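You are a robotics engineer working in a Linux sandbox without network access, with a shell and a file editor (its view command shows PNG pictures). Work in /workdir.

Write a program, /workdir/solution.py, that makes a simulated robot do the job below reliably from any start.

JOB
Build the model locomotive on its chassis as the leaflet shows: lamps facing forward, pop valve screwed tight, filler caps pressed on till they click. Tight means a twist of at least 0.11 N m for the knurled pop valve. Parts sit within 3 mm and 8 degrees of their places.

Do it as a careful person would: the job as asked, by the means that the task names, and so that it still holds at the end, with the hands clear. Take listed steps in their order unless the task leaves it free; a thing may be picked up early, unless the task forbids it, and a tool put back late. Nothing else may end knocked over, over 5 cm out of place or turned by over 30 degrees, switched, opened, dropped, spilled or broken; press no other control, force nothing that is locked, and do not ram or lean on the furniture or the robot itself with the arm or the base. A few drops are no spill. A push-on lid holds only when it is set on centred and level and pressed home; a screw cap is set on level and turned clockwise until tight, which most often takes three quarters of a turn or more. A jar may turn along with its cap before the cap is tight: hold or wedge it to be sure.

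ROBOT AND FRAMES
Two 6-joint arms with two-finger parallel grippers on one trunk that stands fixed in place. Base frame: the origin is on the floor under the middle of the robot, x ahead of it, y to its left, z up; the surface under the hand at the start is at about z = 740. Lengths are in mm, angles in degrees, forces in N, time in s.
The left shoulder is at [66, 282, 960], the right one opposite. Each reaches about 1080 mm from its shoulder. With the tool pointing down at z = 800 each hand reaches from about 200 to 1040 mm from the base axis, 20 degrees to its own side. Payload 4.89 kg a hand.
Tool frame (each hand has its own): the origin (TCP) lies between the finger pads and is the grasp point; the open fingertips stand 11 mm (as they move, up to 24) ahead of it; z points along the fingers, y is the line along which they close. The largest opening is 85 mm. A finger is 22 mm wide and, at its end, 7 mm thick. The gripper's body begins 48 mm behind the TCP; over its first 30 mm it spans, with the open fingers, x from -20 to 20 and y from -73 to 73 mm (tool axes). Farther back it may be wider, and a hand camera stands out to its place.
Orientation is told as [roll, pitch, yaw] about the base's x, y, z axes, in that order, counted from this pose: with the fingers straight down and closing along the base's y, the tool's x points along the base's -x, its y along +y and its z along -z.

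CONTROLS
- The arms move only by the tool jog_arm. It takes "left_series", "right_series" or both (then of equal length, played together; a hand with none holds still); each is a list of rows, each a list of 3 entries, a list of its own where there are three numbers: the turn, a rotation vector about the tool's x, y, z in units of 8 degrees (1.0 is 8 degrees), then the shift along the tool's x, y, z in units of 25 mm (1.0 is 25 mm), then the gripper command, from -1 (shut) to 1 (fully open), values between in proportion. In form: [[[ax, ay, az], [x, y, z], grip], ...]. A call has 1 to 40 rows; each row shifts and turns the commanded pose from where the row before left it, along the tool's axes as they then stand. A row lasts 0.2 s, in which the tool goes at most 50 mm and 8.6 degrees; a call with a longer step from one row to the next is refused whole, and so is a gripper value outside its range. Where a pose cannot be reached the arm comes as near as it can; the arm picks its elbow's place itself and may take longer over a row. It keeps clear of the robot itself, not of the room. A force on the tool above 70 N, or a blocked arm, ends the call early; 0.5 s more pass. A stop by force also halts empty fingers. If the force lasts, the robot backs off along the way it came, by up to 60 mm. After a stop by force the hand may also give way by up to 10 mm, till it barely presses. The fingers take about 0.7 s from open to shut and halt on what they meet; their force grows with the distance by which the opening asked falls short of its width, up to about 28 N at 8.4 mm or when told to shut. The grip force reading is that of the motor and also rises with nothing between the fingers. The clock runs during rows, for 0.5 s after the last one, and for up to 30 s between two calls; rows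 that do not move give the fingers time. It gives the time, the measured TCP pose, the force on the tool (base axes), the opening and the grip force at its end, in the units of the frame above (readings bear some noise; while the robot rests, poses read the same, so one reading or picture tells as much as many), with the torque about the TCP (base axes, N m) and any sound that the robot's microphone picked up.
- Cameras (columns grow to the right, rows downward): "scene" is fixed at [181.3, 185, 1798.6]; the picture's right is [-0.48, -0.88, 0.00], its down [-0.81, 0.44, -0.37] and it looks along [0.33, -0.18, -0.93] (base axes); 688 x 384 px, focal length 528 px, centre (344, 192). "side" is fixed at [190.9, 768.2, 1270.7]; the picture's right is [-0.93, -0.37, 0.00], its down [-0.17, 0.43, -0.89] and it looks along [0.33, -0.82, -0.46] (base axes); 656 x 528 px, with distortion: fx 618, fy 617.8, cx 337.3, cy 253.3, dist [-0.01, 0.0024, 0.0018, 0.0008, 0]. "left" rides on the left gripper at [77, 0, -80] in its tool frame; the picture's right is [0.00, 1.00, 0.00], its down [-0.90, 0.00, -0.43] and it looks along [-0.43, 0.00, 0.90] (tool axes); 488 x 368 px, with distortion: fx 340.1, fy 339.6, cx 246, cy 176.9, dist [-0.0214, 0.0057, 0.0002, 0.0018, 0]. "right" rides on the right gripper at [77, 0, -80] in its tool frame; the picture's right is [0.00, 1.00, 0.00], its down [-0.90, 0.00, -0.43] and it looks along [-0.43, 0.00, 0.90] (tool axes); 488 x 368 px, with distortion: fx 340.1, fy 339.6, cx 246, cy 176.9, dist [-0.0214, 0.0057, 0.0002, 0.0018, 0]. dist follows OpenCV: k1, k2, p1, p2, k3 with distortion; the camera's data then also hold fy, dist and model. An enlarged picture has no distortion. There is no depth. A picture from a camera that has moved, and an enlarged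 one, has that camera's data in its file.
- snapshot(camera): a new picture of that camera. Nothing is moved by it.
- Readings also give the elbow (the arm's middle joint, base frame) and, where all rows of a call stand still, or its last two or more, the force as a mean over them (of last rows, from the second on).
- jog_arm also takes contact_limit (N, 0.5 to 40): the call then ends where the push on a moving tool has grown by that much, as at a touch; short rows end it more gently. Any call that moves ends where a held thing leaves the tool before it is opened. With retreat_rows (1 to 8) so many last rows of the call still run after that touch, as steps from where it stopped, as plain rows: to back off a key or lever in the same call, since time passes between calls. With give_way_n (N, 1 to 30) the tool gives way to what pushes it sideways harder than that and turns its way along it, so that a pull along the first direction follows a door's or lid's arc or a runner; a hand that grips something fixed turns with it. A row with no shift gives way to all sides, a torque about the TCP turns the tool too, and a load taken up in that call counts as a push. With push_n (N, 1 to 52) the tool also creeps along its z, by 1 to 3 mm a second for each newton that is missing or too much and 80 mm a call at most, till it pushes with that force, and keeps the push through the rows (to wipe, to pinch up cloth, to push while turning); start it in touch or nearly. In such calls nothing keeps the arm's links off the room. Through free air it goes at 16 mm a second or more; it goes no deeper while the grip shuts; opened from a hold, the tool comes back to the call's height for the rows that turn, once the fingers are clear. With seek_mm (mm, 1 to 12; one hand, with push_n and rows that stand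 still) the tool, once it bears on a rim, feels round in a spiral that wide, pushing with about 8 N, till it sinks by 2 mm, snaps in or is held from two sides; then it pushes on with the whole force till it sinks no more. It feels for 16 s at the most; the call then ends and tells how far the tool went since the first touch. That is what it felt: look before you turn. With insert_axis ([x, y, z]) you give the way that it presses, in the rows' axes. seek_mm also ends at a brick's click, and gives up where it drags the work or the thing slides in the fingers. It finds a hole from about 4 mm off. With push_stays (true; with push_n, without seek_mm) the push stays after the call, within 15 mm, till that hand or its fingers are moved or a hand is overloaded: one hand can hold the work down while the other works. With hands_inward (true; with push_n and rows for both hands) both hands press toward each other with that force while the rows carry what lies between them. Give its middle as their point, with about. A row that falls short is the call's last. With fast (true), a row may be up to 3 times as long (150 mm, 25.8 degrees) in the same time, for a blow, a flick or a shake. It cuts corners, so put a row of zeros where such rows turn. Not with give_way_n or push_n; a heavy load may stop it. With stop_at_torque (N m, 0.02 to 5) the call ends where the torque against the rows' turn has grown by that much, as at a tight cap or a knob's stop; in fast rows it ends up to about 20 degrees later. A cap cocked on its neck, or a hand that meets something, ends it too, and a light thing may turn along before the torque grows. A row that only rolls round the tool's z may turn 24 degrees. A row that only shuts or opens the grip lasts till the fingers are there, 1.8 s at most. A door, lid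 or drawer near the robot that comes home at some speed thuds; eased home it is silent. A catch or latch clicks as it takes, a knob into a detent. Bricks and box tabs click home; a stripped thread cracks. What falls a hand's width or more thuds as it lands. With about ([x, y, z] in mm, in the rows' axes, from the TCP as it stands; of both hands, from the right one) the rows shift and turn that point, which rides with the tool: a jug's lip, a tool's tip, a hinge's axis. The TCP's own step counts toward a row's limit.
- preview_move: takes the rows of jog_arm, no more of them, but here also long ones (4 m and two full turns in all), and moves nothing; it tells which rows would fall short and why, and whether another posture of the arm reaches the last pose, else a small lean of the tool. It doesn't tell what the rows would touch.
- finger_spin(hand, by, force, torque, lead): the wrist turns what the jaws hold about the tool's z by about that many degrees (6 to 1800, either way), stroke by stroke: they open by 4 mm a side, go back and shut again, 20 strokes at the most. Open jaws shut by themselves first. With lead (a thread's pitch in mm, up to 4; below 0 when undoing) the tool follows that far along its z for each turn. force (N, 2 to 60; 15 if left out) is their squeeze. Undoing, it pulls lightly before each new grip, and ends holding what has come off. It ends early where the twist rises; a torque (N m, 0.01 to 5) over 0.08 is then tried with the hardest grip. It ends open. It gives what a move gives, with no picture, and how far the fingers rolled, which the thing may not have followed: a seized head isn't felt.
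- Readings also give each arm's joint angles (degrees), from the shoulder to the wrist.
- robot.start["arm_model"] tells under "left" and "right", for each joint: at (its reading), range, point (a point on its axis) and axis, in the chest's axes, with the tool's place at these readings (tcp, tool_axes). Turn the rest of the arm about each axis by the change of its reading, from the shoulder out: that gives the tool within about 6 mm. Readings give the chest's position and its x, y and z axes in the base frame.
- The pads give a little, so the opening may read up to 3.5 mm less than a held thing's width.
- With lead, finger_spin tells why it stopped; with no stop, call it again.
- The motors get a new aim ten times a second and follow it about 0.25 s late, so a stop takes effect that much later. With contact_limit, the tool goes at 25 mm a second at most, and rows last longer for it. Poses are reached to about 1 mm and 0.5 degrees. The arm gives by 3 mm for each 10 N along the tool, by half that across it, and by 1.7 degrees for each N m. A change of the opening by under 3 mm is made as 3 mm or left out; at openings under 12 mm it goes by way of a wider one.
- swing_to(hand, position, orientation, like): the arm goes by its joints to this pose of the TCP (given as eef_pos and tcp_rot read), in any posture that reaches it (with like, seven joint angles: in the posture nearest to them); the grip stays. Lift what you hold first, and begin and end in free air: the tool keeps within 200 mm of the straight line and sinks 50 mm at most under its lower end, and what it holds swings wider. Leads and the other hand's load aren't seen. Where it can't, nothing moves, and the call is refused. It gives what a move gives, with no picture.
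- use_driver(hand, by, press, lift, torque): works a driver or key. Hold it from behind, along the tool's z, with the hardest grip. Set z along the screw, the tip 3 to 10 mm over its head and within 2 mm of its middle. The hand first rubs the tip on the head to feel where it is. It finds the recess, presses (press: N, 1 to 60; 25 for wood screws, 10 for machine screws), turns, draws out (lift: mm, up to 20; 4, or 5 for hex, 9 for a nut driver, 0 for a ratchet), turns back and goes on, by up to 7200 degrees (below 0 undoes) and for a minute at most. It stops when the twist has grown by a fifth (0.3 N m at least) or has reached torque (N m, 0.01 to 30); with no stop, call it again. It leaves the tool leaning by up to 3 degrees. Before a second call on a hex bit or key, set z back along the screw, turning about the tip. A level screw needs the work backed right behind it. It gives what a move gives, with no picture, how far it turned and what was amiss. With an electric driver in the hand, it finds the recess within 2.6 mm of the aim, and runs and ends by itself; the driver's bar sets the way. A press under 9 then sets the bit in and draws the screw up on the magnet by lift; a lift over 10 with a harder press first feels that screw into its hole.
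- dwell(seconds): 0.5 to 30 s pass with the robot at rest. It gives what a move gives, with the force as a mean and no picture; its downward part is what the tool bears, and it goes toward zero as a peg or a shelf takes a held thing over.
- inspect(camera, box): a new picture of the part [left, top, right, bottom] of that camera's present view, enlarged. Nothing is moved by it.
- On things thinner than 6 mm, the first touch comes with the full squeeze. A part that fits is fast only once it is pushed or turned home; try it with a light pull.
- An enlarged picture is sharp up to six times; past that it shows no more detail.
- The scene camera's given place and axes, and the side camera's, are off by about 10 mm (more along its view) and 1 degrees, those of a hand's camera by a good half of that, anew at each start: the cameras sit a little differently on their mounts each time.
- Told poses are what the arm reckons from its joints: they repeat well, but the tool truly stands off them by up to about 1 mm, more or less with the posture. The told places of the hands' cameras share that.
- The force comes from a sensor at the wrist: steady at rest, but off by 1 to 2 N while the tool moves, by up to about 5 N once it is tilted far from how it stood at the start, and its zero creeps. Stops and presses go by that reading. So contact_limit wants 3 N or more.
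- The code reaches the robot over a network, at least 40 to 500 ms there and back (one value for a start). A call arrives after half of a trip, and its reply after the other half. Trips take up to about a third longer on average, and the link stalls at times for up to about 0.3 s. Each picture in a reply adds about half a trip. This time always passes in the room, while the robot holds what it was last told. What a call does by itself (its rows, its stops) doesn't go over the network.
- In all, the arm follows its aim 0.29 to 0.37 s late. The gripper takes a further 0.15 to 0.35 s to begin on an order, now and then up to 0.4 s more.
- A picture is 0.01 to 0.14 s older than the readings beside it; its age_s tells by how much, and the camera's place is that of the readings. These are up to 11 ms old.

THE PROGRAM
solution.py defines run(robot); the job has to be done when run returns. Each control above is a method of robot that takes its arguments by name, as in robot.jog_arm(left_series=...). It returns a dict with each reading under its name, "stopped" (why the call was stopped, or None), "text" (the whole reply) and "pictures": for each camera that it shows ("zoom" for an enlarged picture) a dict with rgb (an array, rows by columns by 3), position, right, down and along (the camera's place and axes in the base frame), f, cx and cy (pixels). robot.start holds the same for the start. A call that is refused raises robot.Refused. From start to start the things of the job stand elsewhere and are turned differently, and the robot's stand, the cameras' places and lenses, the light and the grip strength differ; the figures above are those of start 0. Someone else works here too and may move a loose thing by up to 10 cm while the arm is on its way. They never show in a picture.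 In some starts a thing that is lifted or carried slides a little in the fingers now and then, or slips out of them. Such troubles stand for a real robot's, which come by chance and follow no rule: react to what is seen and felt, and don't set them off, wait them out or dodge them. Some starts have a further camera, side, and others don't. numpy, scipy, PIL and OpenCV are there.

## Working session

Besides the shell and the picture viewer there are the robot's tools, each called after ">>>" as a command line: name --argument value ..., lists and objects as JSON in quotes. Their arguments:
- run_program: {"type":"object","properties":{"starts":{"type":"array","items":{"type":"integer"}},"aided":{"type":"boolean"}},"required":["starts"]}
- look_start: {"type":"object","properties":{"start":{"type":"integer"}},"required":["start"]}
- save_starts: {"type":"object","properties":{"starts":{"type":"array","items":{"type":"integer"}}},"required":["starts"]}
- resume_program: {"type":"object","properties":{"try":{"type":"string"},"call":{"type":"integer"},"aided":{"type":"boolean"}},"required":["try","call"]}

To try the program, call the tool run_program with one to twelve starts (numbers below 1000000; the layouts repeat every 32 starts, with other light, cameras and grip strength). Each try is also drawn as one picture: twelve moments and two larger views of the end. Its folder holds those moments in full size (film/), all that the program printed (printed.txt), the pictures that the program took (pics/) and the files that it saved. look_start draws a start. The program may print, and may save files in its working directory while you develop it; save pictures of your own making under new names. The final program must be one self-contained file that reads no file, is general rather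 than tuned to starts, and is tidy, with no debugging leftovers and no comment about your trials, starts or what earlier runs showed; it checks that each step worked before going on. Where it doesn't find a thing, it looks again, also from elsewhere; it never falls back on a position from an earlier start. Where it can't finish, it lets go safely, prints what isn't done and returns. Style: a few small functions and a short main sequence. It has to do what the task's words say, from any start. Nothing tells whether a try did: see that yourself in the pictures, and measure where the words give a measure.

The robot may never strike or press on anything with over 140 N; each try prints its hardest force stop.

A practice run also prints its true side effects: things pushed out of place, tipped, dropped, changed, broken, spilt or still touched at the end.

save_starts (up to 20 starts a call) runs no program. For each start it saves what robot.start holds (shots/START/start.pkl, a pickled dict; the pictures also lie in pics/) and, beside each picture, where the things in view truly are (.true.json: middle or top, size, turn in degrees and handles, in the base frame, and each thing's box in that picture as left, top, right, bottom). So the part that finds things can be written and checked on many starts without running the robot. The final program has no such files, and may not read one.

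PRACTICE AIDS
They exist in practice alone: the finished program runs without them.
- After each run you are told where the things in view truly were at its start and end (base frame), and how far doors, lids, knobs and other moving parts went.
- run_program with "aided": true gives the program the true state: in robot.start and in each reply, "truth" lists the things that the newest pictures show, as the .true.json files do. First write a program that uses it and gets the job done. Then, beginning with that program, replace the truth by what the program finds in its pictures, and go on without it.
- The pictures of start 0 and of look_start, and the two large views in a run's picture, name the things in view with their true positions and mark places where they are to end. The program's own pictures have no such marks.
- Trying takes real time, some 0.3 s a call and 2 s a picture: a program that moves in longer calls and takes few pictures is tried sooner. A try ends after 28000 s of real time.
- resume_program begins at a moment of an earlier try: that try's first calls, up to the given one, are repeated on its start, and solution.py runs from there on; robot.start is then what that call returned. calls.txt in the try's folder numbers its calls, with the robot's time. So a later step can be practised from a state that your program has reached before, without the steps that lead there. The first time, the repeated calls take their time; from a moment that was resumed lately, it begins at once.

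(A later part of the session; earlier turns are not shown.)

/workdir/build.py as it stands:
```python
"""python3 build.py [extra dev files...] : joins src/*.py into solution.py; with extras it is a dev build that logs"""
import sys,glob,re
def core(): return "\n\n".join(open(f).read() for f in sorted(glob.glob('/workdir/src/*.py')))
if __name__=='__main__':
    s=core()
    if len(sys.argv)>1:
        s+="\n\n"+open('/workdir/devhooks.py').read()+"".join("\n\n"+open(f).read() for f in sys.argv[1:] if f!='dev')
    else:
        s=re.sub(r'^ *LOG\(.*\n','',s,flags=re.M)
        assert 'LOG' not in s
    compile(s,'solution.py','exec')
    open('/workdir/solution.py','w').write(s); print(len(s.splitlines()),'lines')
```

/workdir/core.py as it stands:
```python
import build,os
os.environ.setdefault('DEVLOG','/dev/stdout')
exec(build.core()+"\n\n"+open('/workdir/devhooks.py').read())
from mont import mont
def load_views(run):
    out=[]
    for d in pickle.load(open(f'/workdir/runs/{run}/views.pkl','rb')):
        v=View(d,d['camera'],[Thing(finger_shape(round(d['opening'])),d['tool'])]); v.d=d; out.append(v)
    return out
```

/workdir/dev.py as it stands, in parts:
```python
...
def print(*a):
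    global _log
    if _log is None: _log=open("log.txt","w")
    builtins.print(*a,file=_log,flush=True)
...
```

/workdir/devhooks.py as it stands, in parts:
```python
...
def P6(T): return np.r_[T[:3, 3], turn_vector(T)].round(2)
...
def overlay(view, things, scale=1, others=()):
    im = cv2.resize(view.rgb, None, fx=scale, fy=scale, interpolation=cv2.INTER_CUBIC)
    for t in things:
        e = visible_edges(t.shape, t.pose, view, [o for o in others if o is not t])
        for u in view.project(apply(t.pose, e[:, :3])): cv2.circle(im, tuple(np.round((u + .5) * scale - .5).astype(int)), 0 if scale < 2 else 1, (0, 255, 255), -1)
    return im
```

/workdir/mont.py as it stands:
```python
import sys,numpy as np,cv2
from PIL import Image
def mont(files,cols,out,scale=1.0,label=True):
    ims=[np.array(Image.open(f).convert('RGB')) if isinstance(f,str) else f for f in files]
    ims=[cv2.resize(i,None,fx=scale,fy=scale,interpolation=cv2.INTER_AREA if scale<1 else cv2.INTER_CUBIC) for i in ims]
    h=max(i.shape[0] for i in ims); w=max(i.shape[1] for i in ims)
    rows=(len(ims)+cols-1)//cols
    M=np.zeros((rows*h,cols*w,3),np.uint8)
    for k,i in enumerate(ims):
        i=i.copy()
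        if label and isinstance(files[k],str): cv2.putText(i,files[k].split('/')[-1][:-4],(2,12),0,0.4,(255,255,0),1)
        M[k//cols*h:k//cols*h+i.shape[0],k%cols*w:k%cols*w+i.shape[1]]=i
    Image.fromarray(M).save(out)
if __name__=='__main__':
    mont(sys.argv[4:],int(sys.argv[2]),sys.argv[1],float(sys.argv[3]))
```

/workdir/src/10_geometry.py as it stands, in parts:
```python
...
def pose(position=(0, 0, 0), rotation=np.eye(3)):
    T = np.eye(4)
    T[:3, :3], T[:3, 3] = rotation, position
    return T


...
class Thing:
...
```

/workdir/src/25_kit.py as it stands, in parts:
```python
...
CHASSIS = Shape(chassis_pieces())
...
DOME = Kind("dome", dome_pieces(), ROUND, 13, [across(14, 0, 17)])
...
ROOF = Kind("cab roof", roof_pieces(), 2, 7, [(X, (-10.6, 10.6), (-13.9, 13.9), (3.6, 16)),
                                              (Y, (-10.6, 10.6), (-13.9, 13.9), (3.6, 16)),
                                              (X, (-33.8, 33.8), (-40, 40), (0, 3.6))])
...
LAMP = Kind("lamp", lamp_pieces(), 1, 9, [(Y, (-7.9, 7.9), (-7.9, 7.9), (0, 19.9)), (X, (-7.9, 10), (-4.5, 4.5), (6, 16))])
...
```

```bash
cd /workdir; W=215 ./L | sed -n '/filler cap/,$p' | grep -v "planned in" | sed "s/< jog_arm {'contact_limit': \([0-9]*\)} {'stopped': 'the tool met something[^}]*}.*/< touch\1/" | sed 's/^\[ *\([0-9]*\) [0-9]* #\([0-9]*\)\]/\1#\2/' | awk 'NR>=22' | head -150
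```

```text
178#164 gripped filler cap opening 16.1 of 16.0 miss [-0.46 -0.41 -0.69 -0.13 -0.25 0.39] F [-0.2 0.3 -0.4]
179#165 in hand [ 2.39 -2.61 -2.67 -4.35 -2.23 -0.48] [ 0.06 63. ] view 35
181#166 lifted F [ 0.1 -0.2 -1. ]
186#170 over off seat [ 0.09 -0.3 8.57 0.1 -0.35 -0.32] F [-0.5 0.5 0. ] Tq [-0.08, -0.07, 0.02] op 16.1
186#171 in hand [-0.13 0.09 0.68 0.35 -0.64 -2.11] [ 0.89 76. ] view 36
188#172 < jog_arm {'contact_limit': 4} {'stopped': "stopped in row 6 (left hand): the force on the tool changed by as much as was asked; the commanded pose now lies on the row's line, as far along as the too
188#172 touch off seat [ 0.21 0.6 2.46 0.1 -0.05 0.08] F [0.5 0.4 1.1] Tq [-0.07, 0.06, 0.02] op 16.1
192#173 push off seat [ 0.14 0.72 1.86 0.2 -0.15 0.08] F [-1.7 0.1 11.1] Tq [-0.08, 0.12, 0.03] op 16.1
192#174 in hand [-2.62 0.05 3.1 -0.69 0.93 -6.33] [ 0.82 73. ] view 37
199#183 < jog_arm {'contact_limit': 4} {'stopped': "stopped in row 4 (left hand): the force on the tool changed by as much as was asked; the commanded pose now lies on the row's line, as far along as the too
199#183 press touch [ 0.29 0.02 -2.03] [-0.1 0.3 0.3]
202#184 < jog_arm {'push_n': 32, 'insert_axis': [-0.00, 1.08e-19, 0.99]} {'heard': 'snap'} | heard: snap
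202#184 pressed [ 0.01 -0.05 -0.63] [-6.6 5.2 32. ]
207#192 examined filler cap [440.48 -28.76 853.08 -0.32 -0.32 -94.66] moved [ 0.49 0.28 1.16 0. -0.41 -4.48] support [ 0.9 161. ] views [38, 39]
207#192 SEATED filler cap [ 0.49 0.28 1.16 0. -0.41 -4.48]
207#192 ===== boiler
212#198 examined boiler [559.74 257.3 750.2 -0.23 0.05 34.62] moved [-0.29 1.78 1.2 -0.2 0.11 -0.38] support [ 0.79 1352. ] views [40, 41]
212#198 plan left cost 2.59 w 59.9 grip [-1.05 0. 78.5 ] z [ 0. -0. -1.] leans 0.0 0.0
220#205 gripped boiler opening 59.5 of 59.9 miss [-0.09 0.05 0.1 0.11 -0.3 -0.08] F [-0.2 0.9 2.6]
221#206 in hand [ 1.08 0.02 -0.21 -0.2 -0.96 -0.06] [ 0.82 521. ] view 42
222#207 lifted F [-0.1 0.2 -4.6]
228#211 over off seat [-0.14 -1.06 11.19 -0.3 0.2 0.38] F [ 0.7 0.4 -4.5] Tq [-0.06, 0.09, 0.01] op 59.5
229#212 in hand [ 1.13 0.05 -0.33 -0.05 -1. 0.02] [ 0.83 521. ] view 43
231#213 < jog_arm {'contact_limit': 4} {'stopped': "stopped in row 8 (left hand): the force on the tool changed by as much as was asked; the commanded pose now lies on the row's line, as far along as the too
231#213 touch off seat [-0.08 0.37 0.19 -0.2 0. -0.22] F [ 0.1 0.3 -2.2] Tq [-0.1, 0.03, 0.0] op 59.5
234#214 push off seat [ 0.12 0.57 0.09 -0.2 0. -0.22] F [-2.2 2.3 9.2] Tq [0.09, 0.11, 0.1] op 59.5
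235#215 in hand [ 1.13 0.08 -0.48 -0.03 -0.97 -0.03] [ 0.83 521. ] view 44
242#225 examined boiler [479.17 -33.72 822.66 0.25 -0.06 -90.44] moved [ 0.26 0.46 0.54 0.2 0.12 -0.25] support [ 0.74 1285. ] views [45, 46]
242#225 SEATED boiler [ 0.26 0.46 0.54 0.2 0.12 -0.25]
242#225 ===== smokebox
247#231 examined smokebox [301.49 25.65 750.07 0.35 -0.48 -77.67] moved [-1.62 -0.17 1.07 0.53 -0.14 0.33] support [ 0.67 654. ] views [47, 48]
247#231 plan right cost 1.23 w 54.0 grip [-0. 0. 43.03] z [ 0. 0. -1.] leans 1.0 0.0
262#240 gripped smokebox opening 53.5 of 54.0 miss [ 0.47 -0.08 0.05 -0.07 0.04 0.33] F [0.6 0.4 0.4]
263#241 in hand [-0.87 0.26 -0.47 0.85 0.47 0.02] [ 0.83 251. ] view 49
264#242 lifted F [ 0.9 0.4 -1.8]
270#246 over off seat [-0.28 -0.02 9.95 0.2 0.36 -0.32] F [ 0.9 0.9 -1.6] Tq [-0.13, 0.14, 0.0] op 53.5
271#247 in hand [ 0.14 0.25 -0.61 0.58 -0.08 0.16] [ 0.62 253. ] view 50
273#248 < jog_arm {'contact_limit': 4} {'stopped': "stopped in row 7 (right hand): the force on the tool changed by as much as was asked; the commanded pose now lies on the row's line, as far along as the to
273#248 touch off seat [-0.05 0.8 3.44 0.1 -0.24 -0.22] F [ 1.1 0.6 -2.3] Tq [-0.08, 0.03, 0.01] op 53.5
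294#249 < jog_arm {'push_n': 12, 'insert_axis': [0.00, -0.00, 0.99], 'seek_mm': 4} {'the right tool went since the first touch': [-0.3, 0.5, -0.3]} | the right tool went since the first touch: [-0.3, 0.5, -0
294#249 seek off seat [-0.3 0.68 -0.45 0.6 -0.44 0.28] F [7.5 3.4 3.3] Tq [-0.13, -0.12, -0.05] op 53.5
295#250 in hand [-0.89 0.25 -0.62 0.31 -0.52 0.46] [ 0.56 251. ] view 51
302#260 examined smokebox [ 478.97 -109.12 822.29 0.18 0.01 -90.06] moved [-0.34 0.5 0.17 0.11 0.12 0.12] support [ 0.78 528. ] views [52, 53]
302#260 SEATED smokebox [-0.34 0.5 0.17 0.11 0.12 0.12]
302#260 ===== chimney
306#266 examined chimney [ 299.17 -307.61 750.17 0. 0.19 9.74] moved [-0.85 1.39 1.17 0. 0.19 9.74] support [ 0.87 302. ] views [54, 55]
307#266 plan right cost 2.67 w 23.0 grip [ 3.51 0. 54.12] z [-0.26 0. -0.97] leans 15.0 15.0
312#272 gripped chimney opening 22.3 of 23.0 miss [-0.08 -0.11 0.61 0.42 0.22 -0.26] F [-0.1 -0.6 0.6]
313#273 in hand [-0.5 0.06 -0.51 -0.83 -0.27 -0.24] [ 0.89 136. ] view 56
314#274 lifted F [-0.8 -0.7 -1.3]
318#278 over off seat [-0.27 0.42 15.04 0.1 -0.02 -0.04] F [-0.8 0.1 -0.4] Tq [0.0, -0.09, 0.03] op 22.3
319#279 in hand [-0.53 0.05 -0.51 -0.84 -0.05 -0.08] [ 0.87 136. ] view 57
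321#280 < jog_arm {'contact_limit': 4} {'stopped': "stopped in row 9 (right hand): the force on the tool changed by as much as was asked; the commanded pose now lies on the row's line, as far along as the to
321#280 touch off seat [-0.4 -0.53 0.43 -0.39 0.18 -0.01] F [-0.9 0. 0.4] Tq [0.03, -0.11, 0.03] op 22.3
324#281 push off seat [-0.08 -0.46 0.23 -0.48 0.18 -0.09] F [-2.5 -1.2 10.5] Tq [-0.05, -0.04, 0.01] op 22.3
325#282 in hand [ -0.45 0.99 -0.61 3.17 0.71 -15.33] [ 0.81 136. ] view 58
332#292 examined chimney [ 478.75 -108.75 884.9 -0.31 0.1 -83.41] moved [-0.5 -0.1 0.98 -0.27 -0.14 6.77] support [ 0.74 289. ] views [59, 60]
332#292 SEATED chimney [-0.5 -0.1 0.98 -0.27 -0.14 6.77]
332#292 ===== dome
335#298 examined dome [ 552.38 -441.43 739.37 1.63 -1.06 -5.98] moved [ 2.36 -1.43 -0.14 1.63 -1.06 -5.98] support [ 0.21 98. ] views [61, 62]
337#298 plan right cost 1.27 w 28.0 grip [-0. 0. 29.26] z [ 0. 0. -1.] leans 2.0 0.0
343#304 gripped dome opening 28.1 of 28.0 miss [ 0.49 0.31 -0.3 -0.3 -0.35 0.08] F [-0.2 1.1 0.6]
344#305 in hand [ 1.73 0.23 -3.31 0.07 -0.82 5.74] [ 0.92 75. ] view 63
345#306 lifted F [ 0.3 0.8 -0.9]
353#310 over off seat [ 0.25 -0.04 16.14 0.1 -0.05 0.08] F [ 0.2 0.8 -0.5] Tq [-0.11, 0.03, -0.01] op 28.1
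354#311 in hand [ 2.63 0.55 -3.88 0.62 -2.17 5.55] [ 0.91 69. ] view 64
356#312 < jog_arm {'contact_limit': 4} {'stopped': "stopped in row 6 (right hand): the force on the tool changed by as much as was asked; the commanded pose now lies on the row's line, as far along as the to
356#312 touch off seat [ 1.01 -0.16 9.54 0.1 -0.05 0.08] F [ 0.5 1.1 -0.2] Tq [-0.04, 0.04, 0.02] op 28.1
360#313 < jog_arm {'push_n': 12, 'insert_axis': [0.00, -0.00, 0.99], 'seek_mm': 4} {'stopped': 'stopped in row 5 (right hand): it sank and bears again, or is held from two sides; the commanded pose is now th
360#313 seek off seat [ 1.69 -0.36 -2.46 -0.1 -0.15 0.08] F [0. 0.8 1.7] Tq [-0.06, -0.04, 0.0] op 28.1
361#314 in hand [ 1.94 0.13 -5.22 -1.03 1.64 -14.23] [ 0.89 60. ] view 65
367#324 examined dome [ 478.81 -55.57 882.38 0.14 0.06 -100.84] moved [ -0.28 0.01 1.36 0.05 0.13 -10.66] support [ 0.9 145. ] views [66, 67]
367#324 SEATED dome [ -0.28 0.01 1.36 0.05 0.13 -10.66]
367#324 ===== pop valve
379#333 examined pop valve [386.62 -2.21 759.98 96.73 -73.95 121.67] moved [-0.59 -1.35 -1.09 -0.17 1.3 -0.04] support [ 0.75 209. ] views [68, 69]
381#333 plan right cost 3.72 w 19.8 grip [18.31 0. -5.47] z [-0.71 0. 0.71] leans 45.0 45.0
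392#342 gripped pop valve opening 19.2 of 19.8 miss [ 0.25 -0.19 0.04 0.28 -0.03 -0.18] F [-0.7 2.7 -0.3]
393#343 in hand [-2.62 0.99 0.88 1.95 2.85 2.11] [ 0.84 86. ] view 70
394#344 lifted F [-0.5 2.8 -1. ]
403#349 over off seat [ 6.88 -0.04 -0.07 0.46 -0.27 -0.14] F [1.2 0. 0.2] Tq [-0.11, 0.1, 0.14] op 19.2
404#350 in hand [-2.86 0.32 1.06 0.25 3.05 0.35] [ 0.83 88. ] view 71
405#351 < jog_arm {'contact_limit': 4} {'stopped': "stopped in row 5 (right hand): the force on the tool changed by as much as was asked; the commanded pose now lies on the row's line, as far along as the to
405#351 touch off seat [-0.09 -0.42 0.19 -0.07 0.23 -0.07] F [ 1.2 -0.1 0.3] Tq [0.02, 0.1, 0.14] op 19.2
424#365 examined pop valve [328.41 38.33 760.25 -70.39 -68.88 -68.21] moved [ 0.28 -0.57 0.21 -0.11 -0.67 1.13] support [ 0.76 206. ] views [72, 73]
425#365 plan right cost 5.31 w 14.2 grip [-17.33 0. 36.58] z [ 0.71 0. -0.71] leans 46.0 45.0
436#373 gripped pop valve opening 13.7 of 14.2 miss [ 0.01 0.35 0.47 -0.18 -0.27 -0.21] F [-2.7 0.7 -0.3]
437#374 in hand [-0.71 -1.08 0.1 -2.33 0.08 -5.1 ] [ 0.82 84. ] view 74
438#375 lifted F [-2.2 0.9 -1.8]
445#379 over off seat [-0.46 -0.25 6.81 -0.07 0.17 0.13] F [ 1.2 -0.1 -0.3] Tq [-0.05, 0.1, 0.15] op 13.7
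445#380 in hand [-2.51 1.31 1.1 3.51 4.47 0.82] [ 0.78 87. ] view 75
447#381 < jog_arm {'contact_limit': 4} {'stopped': "stopped in row 5 (right hand): the force on the tool changed by as much as was asked; the commanded pose now lies on the row's line, as far along as the to
447#381 touch off seat [-0.39 0.45 0.54 -0.07 0.07 0.13] F [1.8 0.4 0.3] Tq [-0.05, 0.11, 0.16] op 13.7
464#395 examined pop valve [328.98 52.19 751.03 0.13 0.13 91.64] moved [ 0.18 -0. 0.91 0.16 -0. 1.64] support [ 0.79 177. ] views [76, 77]
466#395 plan left cost 1.85 w 19.8 grip [-0. 0. 27.44] z [ 0. 0. -1.] leans 0.0 0.0
475#402 gripped pop valve opening 19.9 of 19.8 miss [ 0.4 0.14 -0.3 0.46 -0.26 -0.28] F [0.1 0.1 0.5]
476#403 in hand [-0.68 -0.1 1.8 -0.61 -0.11 -0.34] [ 0.82 97. ] view 78
477#404 lifted F [-0.4 0.5 -1.2]
483#408 over off seat [-0.54 0.43 11.32 0.4 -0.04 0.08] F [-1.2 -0.1 -0.3] Tq [0.04, -0.17, 0.0] op 19.9
484#409 in hand [-0.48 -0.1 1.64 -0.6 0.46 1.33] [ 0.83 97. ] view 79
486#410 < jog_arm {'contact_limit': 4} {'stopped': "stopped in row 7 (left hand): the force on the tool changed by as much as was asked; the commanded pose now lies on the row's line, as far along as the too
486#410 touch off seat [0.17 0.2 4.81 0.1 0.06 0.08] F [ 0.8 -0.2 0. ] Tq [0.02, 0.04, 0.01] op 19.9
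489#411 push off seat [0.21 0.06 4.81 0.1 0.06 0.08] F [0.2 1. 4.6] Tq [0.03, 0.13, 0.0] op 19.9
509#412 < finger_spin {'hand': 'left', 'by': 270, 'torque': 0.14, 'lead': 1.0} {'fingers rolled': 270.0, 'strokes': 3} | fingers rolled: 270.0 / strokes: 3
509#412 spin off seat [ -0.3 0.36 4.22 -0.03 -0.03 -90.62] F [-0.5 0.1 0.2] Tq [-0.02, -0.08, 0.0] op 31.2
529#413 < finger_spin {'hand': 'left', 'by': 270, 'torque': 0.14, 'lead': 1.0} {'fingers rolled': 270.0, 'strokes': 3} | fingers rolled: 270.0 / strokes: 3
529#413 spin off seat [ -0.23 -0.46 3.81 -0.56 0.47 179.48] F [ 0.3 0.4 -0.4] Tq [-0.06, 0.05, 0.0] op 31.2
551#414 < finger_spin {'hand': 'left', 'by': 270, 'torque': 0.14, 'lead': 1.0} {'fingers rolled': 270.0, 'strokes': 3} | fingers rolled: 270.0 / strokes: 3
551#414 spin off seat [ 0.06 -0.84 3.52 -0.19 -0.82 -90.21] F [-0.1 0.6 -0.4] Tq [-0.08, -0.02, -0.01] op 30.8
570#415 < finger_spin {'hand': 'left', 'by': 270, 'torque': 0.14, 'lead': 1.0} {'fingers rolled': 270.0, 'strokes': 3} | fingers rolled: 270.0 / strokes: 3
570#415 spin off seat [ 0.33 -0.67 3.02 1.51 -1.41 -179.91] F [ 0.3 -0.1 -0.1] Tq [0.02, 0.03, 0.0] op 30.8
582#416 < finger_spin {'hand': 'left', 'by': 270, 'torque': 0.14, 'lead': 1.0} {'stopped': 'the twist at the wrist rose to the torque asked for', 'fingers rolled': 1.0, 'strokes': 2} | fingers rolled: 1.0 / 
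582#416 spin off seat [ 0.06 -0.48 3.11 -1.21 1.14 171.47] F [-0.3 0.3 0.3] Tq [-0.03, -0.06, 0.0] op 29.5
583#417 in hand [-0.49 0.29 3.23 0.63 -1.2 13.65] [ 0.81 95. ] view 80
590#427 examined pop valve [478.99 -6.93 881.85 0.2 -0.02 -89.85] moved [ 0.09 -0.18 0.83 0.14 0.11 0.33] support [ 0.84 188. ] views [81, 82]
590#427 SEATED pop valve [ 0.09 -0.18 0.83 0.14 0.11 0.33]
590#427 ===== smokebox door
603#435 examined smokebox door [ 428.57 -256.92 777.8 67.65 75.44 -73.29] moved [ 0.3 0.14 -1.5 0.34 0.57 -0. ] support [ 0.74 332. ] views [83, 84]
604#435 plan right cost 2.28 w 13.0 grip [-18.64 0. 22.5 ] z [1. 0. 0.] leans 2.0 0.0
611#441 gripped smokebox door opening 12.8 of 13.0 miss [-0.71 0.2 0.04 -0.1 -0.02 0.09] F [0.3 0.8 0.1]
611#442 in hand [-0.58 7.77 1.1 24.31 0.34 0.45] [ 0.54 199. ] view 85
615#444 lifted F [-0.2 0.4 -0.9]
619#448 over off seat [-0.99 -0.19 22.73 -0.18 0.02 0.2 ] F [ 0.2 0. -0.8] Tq [-0.03, 0.04, -0.01] op 12.8
620#449 in hand [ 4.83 9.84 -7.09 28.92 -5.21 5.72] [ 0.23 199. ] view 86
624#450 < jog_arm {'contact_limit': 4} {'stopped': "stopped in row 13 (right hand): the force on the tool changed by as much as was asked; the commanded pose now lies on the row's line, as far along as the t
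624#450 touch off seat [ 0.4 0.04 -0.51 0.32 -0.18 0.2 ] F [ 0.4 -0.1 0.1] Tq [-0.18, 0.06, 0.0] op 12.8
628#451 push off seat [-0. 0.17 -1.45 0.42 -0.68 0.2 ] F [ -0.2 -11.7 3. ] Tq [-0.33, 0.04, 0.01] op 12.8
629#452 in hand [ -0.54 -8.1 0.59 -18.39 -0.26 3.81] [ 0.25 196. ] view 87
636#462 examined smokebox door [ 479.11 -130.06 855.74 70.19 69.05 -68.94] moved [0.38 0.23 0.86 0.21 0.49 0.54] support [ 0.77 345. ] views [88, 89]
636#462 SEATED smokebox door [0.38 0.23 0.86 0.21 0.49 0.54]
636#462 ===== gas tank
641#468 examined gas tank [ 311.15 -151.99 750.46 -0.22 -0.05 4.21] moved [-0.88 1.01 1.96 -0.22 -0.05 4.21] support [ 0.81 325. ] views [90, 91]
641#468 plan right cost 1.06 w 22.0 grip [-0. 0. 31.3] z [ 0. 0. -1.] leans 0.0 0.0
651#475 gripped gas tank opening 21.6 of 22.0 miss [ 0.78 -0.03 0.16 0.1 -0.02 -0.01] F [-0.1 -0.4 0.7]
651#476 in hand [-1.61 0.25 0.44 -0.17 -0.31 5.74] [ 0.89 137. ] view 92
653#477 lifted F [ 0. 0.5 -0.6]
661#481 over off seat [ 0.17 -0.36 10.56 -0. -0.28 -0.02] F [-0.5 0.3 -0.5] Tq [-0.06, -0.04, 0.0] op 21.6
662#482 in hand [-2.4 0.25 1.09 -0.03 -1.85 4.53] [ 0.7 138. ] view 93
664#483 < jog_arm {'contact_limit': 4} {'stopped': "stopped in row 5 (right hand): the force on the tool changed by as much as was asked; the commanded pose now lies on the row's line, as far along as the t
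664#483 touch off seat [-0.44 -0.47 5.95 -0. -0.28 -0.02] F [-0.7 -0.6 -1.1] Tq [-0.05, -0.03, 0.0] op 21.6
674#484 < jog_arm {'push_n': 12, 'insert_axis': [0.00, 0.0, 0.99], 'seek_mm': 4} {'stopped': 'stopped in row 5 (right hand): it sank and bears again, or is held from two sides; the commanded pose is now the
674#484 seek off seat [-0.92 -0.52 0.46 -0.1 -0.68 0.18] F [-0.4 0.2 2.1] Tq [-0.06, 0.01, 0.0] op 21.6
674#485 in hand [-1.59 0.31 0.29 -0.08 -1.52 7.08] [ 0.37 136. ] view 94
683#495 examined gas tank [478.96 54.42 822.98 -0.33 -0.03 -68.65] moved [ 0.12 -0.02 0.86 -0.2 -0.24 21.53] support [ 0.85 320. ] views [95, 96]
683#495 SEATED gas tank [ 0.12 -0.02 0.86 -0.2 -0.24 21.53]
683#495 ===== coal bunker
693#503 examined coal bunker [431.64 278.88 750.42 0.05 -0. -90.12] moved [-1.73 -1.36 1.92 0.04 0.03 -0.12] support [ 0.72 1005. ] views [97, 98]
693#503 plan left cost 1.57 w 7.6 grip [ 7.2 0. 102.65] z [ 0. -0. -1.] leans 0.0 0.0
699#509 gripped coal bunker opening 7.9 of 7.6 miss [-0.16 -0.33 0.29 0.03 -0.16 -0.22] F [0.6 1. 0.3]
699#510 in hand [-0.19 0. 0.29 0.18 -0.11 0.23] [ 0.78 464. ] view 99
701#511 lifted F [-0.6 0.1 -3.2]
```

View /workdir/runs/013_start14/film.png

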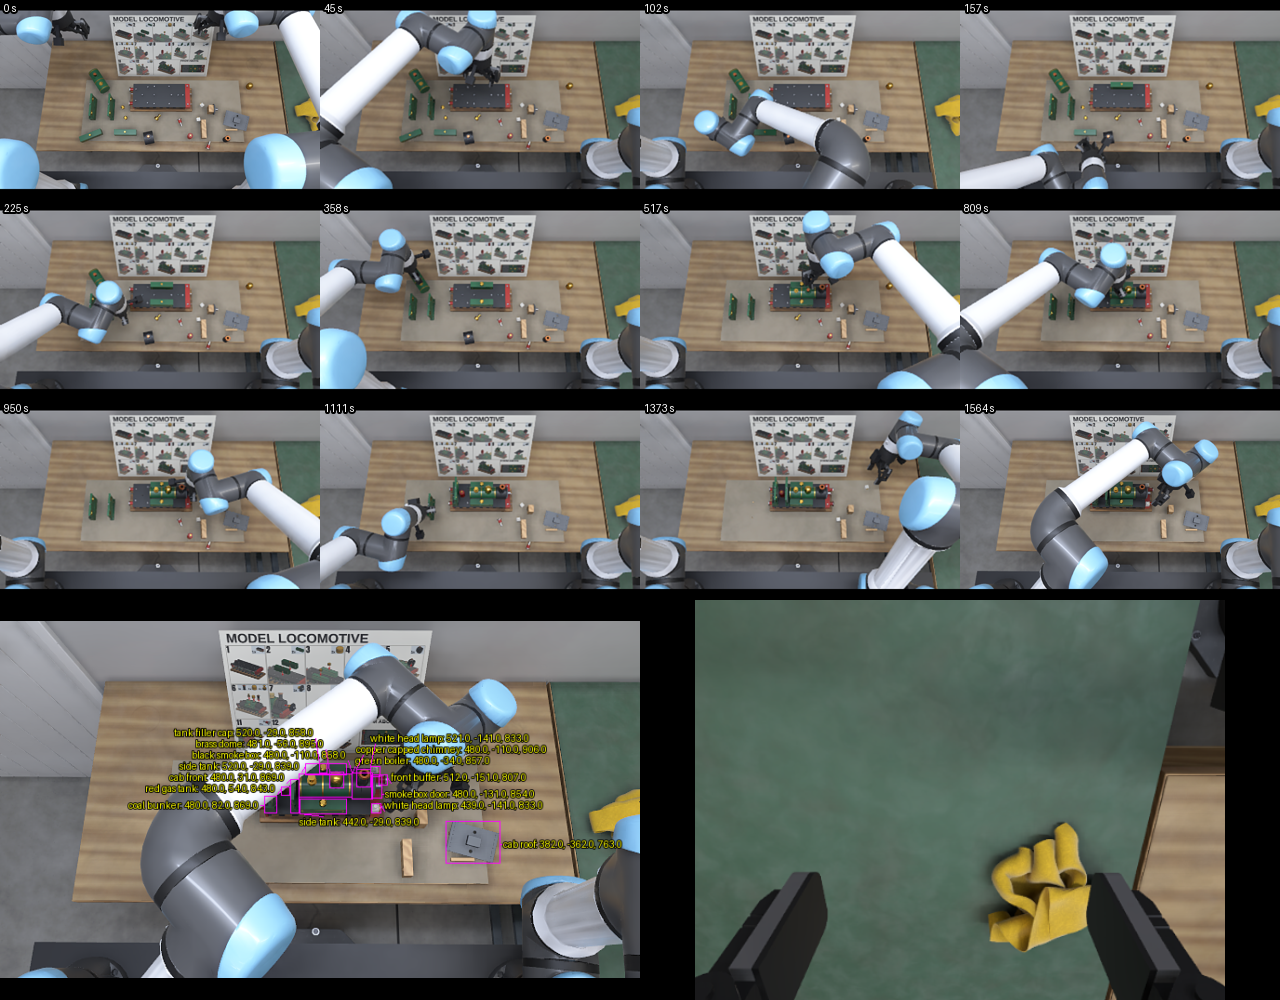

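```bash
cd /workdir; cat > L <<'E'
#!/bin/bash
# L [run-prefix] : prints the log of the (last) run
d=$(ls -d /workdir/runs/$1* | tail -1); sed "s/np.float64//g; s/  */ /g; s/\([0-9]\.[0-9][0-9]\)[0-9]*/\1/g; s/^\[ *\([0-9]*\) [0-9]* #\([0-9]*\)\]/\1#\2/; s/\[ /[/g" $d/log.txt | grep -v "changed by as much" | cut -c1-${W:-240}
E
W=170 ./L | sed -n '/gripped coal/,$p' | grep -v -E "planned in|lifted|moved.*views.*SEATED" | tail -n +3; W=170 ./L | head -32 | tail -24
```

```text
706#515 over off seat [0.04 1.26 10.2 0.44 0. 0.18] F [0.2 0.4 -2. ] Tq [-0.06, 0.01, 0.02] op 7.9
707#516 in hand [-0.34 -0.1 0.62 -0.24 -0.23 0.05] [0.73 368. ] view 100
708#517 touch off seat [0.15 0.62 7.6 0.24 0. 0.08] F [0.3 0.4 -1.7] Tq [-0.05, 0.05, 0.0] op 7.9
730#518 < jog_arm {'push_n': 12, 'insert_axis': [0.00, 0.0, 0.99], 'seek_mm': 4} {'the left tool went since the first touch': [-0.6, 2.3, -1.1]} | the left tool went sinc
730#518 seek off seat [-2.09 0.52 -0.81 0.64 -0.09 0.98] F [1.5 -0.8 2.1] Tq [-0.02, -0.2, -0.09] op 7.9
731#519 in hand [-0.47 0.4 -1.19 1.54 0.49 0.58] [0.71 396. ] view 101
738#529 examined coal bunker [478.89 82.6 822.2 -0.05 -0.08 -89.69] moved [-0.06 -0.18 0.08 0.02 -0.08 0.49] support [0.77 991. ] views [102, 103]
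738#529 SEATED coal bunker [-0.06 -0.18 0.08 0.02 -0.08 0.49]
738#529 ===== cab front
742#535 examined cab front [431.82 193.73 750.26 0.14 0.25 -90.18] moved [-1.73 -1.18 1.76 -0.07 0.24 -0.18] support [0.77 923. ] views [104, 105]
742#535 plan left cost 1.06 w 7.6 grip [0. 0. 102.65] z [0. -0. -1.] leans 0.0 0.0
746#541 gripped cab front opening 7.9 of 7.6 miss [0.03 0.81 -0.06 0.04 0.33 0.12] F [0.8 0.1 0.8]
746#542 in hand [0.73 0.09 -0.81 0.65 0.28 -0.03] [0.76 368. ] view 106
753#547 over off seat [-0.03 0.38 11.54 0.17 0.1 -0.12] F [0.6 0.5 -1.6] Tq [-0.07, 0.08, 0.0] op 7.9
754#548 in hand [0.41 0.07 -0.71 0.45 0.56 -0.01] [0.72 367. ] view 107
756#549 touch off seat [0.08 0.28 -0.06 0.17 0.1 -0.12] F [0.1 0.2 0.3] Tq [-0.05, -0.03, 0.01] op 7.9
759#550 push off seat [-0.32 0.28 -0.06 0.17 0.1 -0.12] F [-1.6 0.7 11.8] Tq [0.05, 0.13, 0.01] op 7.9
760#551 in hand [0.04 -0.03 -0.03 -0.17 -0.14 0.09] [0.74 366. ] view 108
766#561 examined cab front [478.72 31.32 822.56 0.02 0.1 -90.55] moved [0.22 -0.2 0.44 -0.05 0.07 -0.36] support [0.76 704. ] views [109, 110]
766#561 SEATED cab front [0.22 -0.2 0.44 -0.05 0.07 -0.36]
766#561 ===== cab roof
775#569 examined cab roof [382.72 -360.04 756.74 1.44 -7.45 -15.7 ] moved [-0.67 1.72 0.53 -0.04 0.44 0.04] support [0.73 712. ] views [111, 112]
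775#569 plan right cost 1.44 w 27.8 grip [5.42 0. 30.05] z [-0.26 0. -0.97] leans 8.0 15.0
780#575 gripped cab roof opening 30.0 of 27.8 miss [0.26 -0.49 0.02 -0.1 0.09 -0.33] F [-0.3 -0.1 0.4]
780#575 SETBACK Setback('the fingers did not close on the part')
783#578 ===== buffer
786#584 examined buffer [274.57 -232.86 753.65 -111.76 -6.54 96.88] moved [0.06 -1.79 0.72 0.72 -0.01 0.06] support [0.76 243. ] views [113, 114]
787#584 plan right cost 3.79 w 21.8 grip [-21.41 0. 15.3 ] z [1. 0. 0.] leans 15.0 30.0
796#591 gripped buffer opening 21.6 of 21.8 miss [0.66 -0.19 -0.29 0.3 -0.04 -0.09] F [-1.2 0.2 -0.5]
796#592 in hand [-1.03 -0.27 1.76 -1.52 -0.64 -0.13] [0.79 137. ] view 115
807#598 over off seat [-0.41 0.78 19.54 -0.03 0.14 0.3 ] F [-1.5 -2. -1.2] Tq [0.22, -0.1, -0.15] op 21.6
808#599 in hand [-0.6 -1.07 1.48 -3.52 -1.35 0.73] [0.69 138. ] view 116
811#600 touch off seat [-0.41 0.93 -0.25 -0.33 -0.15 -0. ] F [-0.8 -3.4 -1.1] Tq [0.24, -0.12, -0.17] op 21.6
814#601 push off seat [-0.42 0.78 -0.48 -0.3 -0.59 0.1 ] F [1.1 -11. -0.7] Tq [0.09, -0.17, -0.09] op 21.6
815#602 in hand [-3.91 -2.07 3.91 -6.06 3.16 -1.82] [0.38 143. ] view 117
823#612 examined buffer [511. -150.77 807.85 71.55 70.46 -68.84] moved [0.67 0.67 0.21 0.68 2.19 0.03] support [0.78 178. ] views [118, 119]
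823#612 SEATED buffer [0.67 0.67 0.21 0.68 2.19 0.03]
823#612 ===== buffer
829#618 examined buffer [373.12 -112.06 758.09 -2.59 77.46 29.26] moved [0.15 1.43 0.95 0.09 -0.49 -0.07] support [0.75 268. ] views [120, 121]
829#618 plan right cost 3.04 w 21.8 grip [-18.41 0. 15.3 ] z [1. 0. 0.] leans 14.0 30.0
834#624 gripped buffer opening 22.1 of 21.8 miss [-0.2 0.76 -0.4 -0.22 0.12 0.32] F [0.6 0.8 0.9]
835#625 in hand [-0.46 2.25 1.18 6.19 -1.05 -0.8 ] [0.75 138. ] view 122
842#630 over off seat [-0.3 0.38 20.27 0.03 0.1 0.2 ] F [0.7 1.6 0.3] Tq [-0.25, 0.12, -0.12] op 22.1
843#631 in hand [-0.56 0.76 1.3 2.12 -1.52 -0.57] [0.67 142. ] view 123
844#632 touch off seat [-0.39 0.03 16.65 -0.06 0.15 0.2 ] F [0.8 2.1 0. ] Tq [-0.33, 0.11, -0.16] op 22.1
871#633 < jog_arm {'push_n': 12, 'insert_axis': [0.99, 0.00, 0.00], 'seek_mm': 4} {'the right tool went since the first touch': [-1.9, 3.9, -2.7]} | the right tool went s
871#633 seek off seat [1.55 -1.7 -3.88 -0.08 -0.66 3.9 ] F [5.8 -4.5 -1.8] Tq [-0.46, 0.06, -0.28] op 22.1
872#634 in hand [4.27 -10.64 -4.68 -35.01 2.81 -6.12] [0.23 142. ] view 124
883#644 examined buffer [446.78 -150.08 808.03 73.01 67.42 -72.35] moved [0.49 0.44 -0.28 4.36 0.51 0.04] support [0.63 161. ] views [125, 126]
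883#644 SEATED buffer [0.49 0.44 -0.28 4.36 0.51 0.04]
883#644 ===== lamp
888#650 examined lamp [452.34 -210.27 750.07 -0.45 0.28 39.63] moved [0.25 1.63 1.07 -0.32 0.41 -0.37] support [0.67 237. ] views [127, 128]
899#650 plan right cost 2.72 w 15.8 grip [-7.73 0. 38.81] z [0.26 0. -0.97] leans 15.0 15.0
907#656 gripped lamp opening 16.1 of 15.8 miss [-0.65 -0.68 0.07 -0.1 0.01 0.11] F [0.7 0.5 0.4]
907#657 in hand [-0.73 0.78 0.4 1.04 -0.38 0.52] [0.83 99. ] view 129
916#662 over off seat [0.64 -0.38 7.32 0.1 -0.09 0.13] F [-0.2 -1.3 -0.5] Tq [0.16, 0.0, -0.06] op 16.1
916#663 in hand [-0.97 -0.1 0.75 -0.4 -0.44 1.08] [0.79 105. ] view 130
918#664 touch off seat [-0.44 -0.63 0.01 -0.29 0.01 -0.28] F [-0.3 -1.3 0.1] Tq [0.17, 0.0, -0.05] op 16.1
925#674 examined lamp [539.07 -327.57 750.53 -1. 0.08 -165.86] moved [-0.48 -0.71 0.41 -0.14 -0.67 -0.86] support [0.77 235. ] views [131, 132]
931#674 plan right cost 1.49 w 17.9 grip [1.05 8.35 30.24] z [0. -0.26 -0.97] leans 15.0 15.0
939#680 gripped lamp opening 18.0 of 17.9 miss [-0.18 -0.59 0.74 -0.11 -0.24 0.06] F [0.2 -0.5 0.6]
940#681 in hand [-0.82 -0.24 0.74 -1.14 -1.32 -0.18] [0.88 90. ] view 133
946#686 over off seat [0.91 -0.01 12.07 0.26 0. 0.28] F [-0.5 -1.3 -0.3] Tq [0.18, -0.04, -0.05] op 18.0
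947#687 in hand [-0.75 -0.24 0.69 -1.2 -1.38 -0.12] [0.86 90. ] view 134
948#688 touch off seat [1.01 0.39 9.28 0.26 0. 0.28] F [-0.4 -0.7 0.2] Tq [0.15, -0.01, -0.05] op 18.0
954#689 < jog_arm {'push_n': 12, 'insert_axis': [-0.25, 2.71e-20, 0.96], 'seek_mm': 4} {'stopped': 'stopped in row 5 (right hand): it sank and bears again, or is held fro
954#689 seek off seat [-2.01 0.57 -0.33 -0.34 0.1 0.46] F [-1. -1.7 1.1] Tq [0.16, -0.06, -0.05] op 18.0
955#690 in hand [-0.69 -0.2 0.26 -0.99 -1.29 0. ] [0.83 90. ] view 135
962#700 examined lamp [519.57 -136.97 822.68 -0.04 2.86 -90.02] moved [-2.63 0.19 0.56 -1.85 1.79 0.15] support [0.76 230. ] views [136, 137]
962#700 SEATED lamp [-2.63 0.19 0.56 -1.85 1.79 0.15]
962#700 ===== lamp
967#706 examined lamp [385.63 -190.92 750.31 -0.62 -0.03 7.89] moved [-1.32 2.08 1.31 -0.62 -0.03 7.89] support [0.79 246. ] views [138, 139]
977#706 plan left cost 2.17 w 15.8 grip [7.32 0. 30.18] z [0. 0. -1.] leans 1.0 0.0
995#716 gripped lamp opening 16.1 of 15.8 miss [-0.59 0.1 0.6 -0.32 -0.11 0.29] F [0.5 0.5 -0.7]
995#717 in hand [0.87 -0.21 -0.5 -0.02 -2.8 0.3 ] [0.83 77. ] view 140
1008#722 over off seat [-0.1 -0.22 7.51 0.1 0.21 0.2 ] F [0.5 -0.5 -0.5] Tq [0.06, 0.07, 0.02] op 16.1
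1009#723 in hand [-2.15 0.14 2.21 0.2 1.38 0.07] [0.72 83. ] view 141
1011#724 touch off seat [0.2 0.12 -0.04 -0.3 -0.09 0.2 ] F [-0.5 0.7 0.9] Tq [-0.1, -0.01, -0.01] op 16.1
1017#734 examined lamp [448.97 212.08 750.2 -1.02 -0.84 -30.06] moved [0.38 0.13 0.08 -0.76 -1.07 -0.06] support [0.8 180. ] views [142, 143]
1018#734 plan left cost 1.91 w 17.9 grip [1.05 -5.37 31.04] z [0. 0.26 -0.97] leans 14.0 15.0
1024#740 gripped lamp opening 18.0 of 17.9 miss [0.09 0.84 -0.08 -0.12 0.05 0.31] F [0.4 -0.2 -0.4]
1025#741 in hand [-1.56 -0.62 1.4 -1.24 -0.08 -0.4 ] [0.75 84. ] view 144
1033#746 over off seat [0.3 0.3 12.36 0.15 -0.1 0.06] F [-0.6 -0.4 -1. ] Tq [0.06, -0.12, 0.01] op 18.0
1033#747 in hand [-1.07 -0.49 0.82 -0.84 0.14 -0.05] [0.83 84. ] view 145
1035#748 touch off seat [-0.45 -0.06 7.76 0.05 0.19 0.03] F [-0.3 2.9 -2.7] Tq [0.05, -0.13, 0.0] op 18.0
1061#749 < jog_arm {'push_n': 12, 'insert_axis': [0.25, -0.00, 0.96], 'seek_mm': 4} {'the left tool went since the first touch': [0.3, 1.1, -0.3]} | the left tool went si
1061#749 seek off seat [-1.31 0.33 -0.28 -0.15 -0.97 -0.18] F [1.9 -1.2 3.9] Tq [-0.05, -0.21, -0.02] op 18.0
1062#750 in hand [-1.68 -0.37 0.94 -0.57 1.06 -0.01] [0.85 84. ] view 146
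1068#760 examined lamp [437.65 -138. 822.39 1.49 -0.7 -90.11] moved [-1.33 0.27 0.27 1.39 0.51 0.06] support [0.72 209. ] views [147, 148]
1068#760 SEATED lamp [-1.33 0.27 0.27 1.39 0.51 0.06]
54#56 in hand [-0.3 0.1 0.04 -0.18 0.22 0.28] [0.92 180. ] view 14
55#57 lifted F [-0.2 0.4 -0.7]
62#61 over off seat [-0.11 -0.02 10.69 -0. -0.12 -0.42] F [0. -0.3 -0.4] Tq [0.04, 0.03, 0.01] op 24.0
62#62 in hand [-0.23 0.16 -0.05 -0.23 -0.03 0.24] [0.88 180. ] view 15
64#63 touch off seat [0.09 -0.36 0.79 -0. 0.28 0.08] F [0.2 0.4 0.7] Tq [0.01, 0.01, 0.01] op 24.0
68#64 push off seat [0.2 -0.46 0.59 -0. 0.08 0.08] F [-1.9 -1.5 10.1] Tq [0.09, 0.03, 0.02] op 24.0
69#65 in hand [-0.09 0.22 -0.13 -0.13 -0.24 0.25] [0.87 180. ] view 16
76#75 examined side tank [517.66 -28.47 822.87 -0.34 -0.04 -90.21] moved [-0.12 -0.07 0.75 -0.19 -0.24 -0.03] support [0.91 433. ] views [17, 18]
76#75 SEATED side tank [-0.12 -0.07 0.75 -0.19 -0.24 -0.03]
76#75 ===== side tank
88#84 examined side tank [325.85 128.61 750.87 -0.38 0.25 -90.17] moved [-1.61 -1.15 1.87 -0.4 -0.08 -0.17] support [0.92 496. ] views [19, 20]
88#84 planned in 0.1
88#84 plan left cost 1.11 w 23.6 grip [-0. 0. 30.13] z [0. 0. -1.] leans 0.0 0.0
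96#91 gripped side tank opening 24.0 of 23.6 miss [-0.13 0.03 0.76 -0.3 0.12 -0.36] F [0. 0.5 0.3]
97#92 in hand [0.36 0.05 0.41 0.59 -0.22 0.38] [0.9 176. ] view 21
98#93 lifted F [0.1 0.7 -1.5]
106#97 over off seat [0.45 -0.23 10.36 0.1 -0.02 -0.02] F [0.1 0.5 -1.4] Tq [-0.08, 0.01, 0.01] op 24.0
106#98 in hand [0.48 0. 0.35 0.22 -0.65 0.44] [0.83 176. ] view 22
109#99 touch off seat [0.43 0.39 0.87 0.1 -0.02 -0.02] F [0.8 0.1 1. ] Tq [0.0, 0.08, 0.01] op 24.0
111#100 push off seat [0.48 0.44 0.57 0. 0.08 -0.12] F [-1.2 1.8 9.7] Tq [0.02, 0.01, 0.01] op 24.0
112#101 in hand [0.47 -0.13 0.26 -0.02 -0.51 0.37] [0.8 176. ] view 23
121#111 examined side tank [440.18 -28.33 822.6 -0.13 -0.05 -90.4 ] moved [-0.01 0.45 0.49 -0.05 -0.11 -0.22] support [0.76 460. ] views [24, 25]
121#111 SEATED side tank [-0.01 0.45 0.49 -0.05 -0.11 -0.22]
121#111 ===== filler cap
```

```bash
cd /workdir; export OMP_NUM_THREADS=1 OPENBLAS_NUM_THREADS=1; cat > t9.py <<'E'
from core import *
V=load_views('013_start14')
def RV(*a): return pose(a[:3],Rotation.from_rotvec(a[3:],degrees=True).as_matrix())
roof=Thing(ROOF,RV(382.72,-360.04,756.74,1.44,-7.45,-15.7)); l1=Thing(LAMP,RV(519.57,-136.97,822.68,-0.04,2.86,-90.02)); l2=Thing(LAMP,RV(437.65,-138,822.39,1.49,-0.7,-90.11)); dome=Thing(DOME,RV(552.38,-441.43,739.37,1.63,-1.06,-5.98))
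ch=Thing(CHASSIS,V[136].d['frame']); print(P6(ch.pose))
ims=[overlay(V[111],[roof]),overlay(V[112],[roof]),overlay(V[61],[dome]),overlay(V[136],[l1,ch]),overlay(V[137],[l1,ch]),overlay(V[147],[l2,ch]),V[19].rgb,V[20].rgb,V[88].rgb]
mont(ims,3,'v/a.png')
E
python3 t9.py
```

```text
[478.73 -28.46 822.12  -0.    -0.   -90.18]
```

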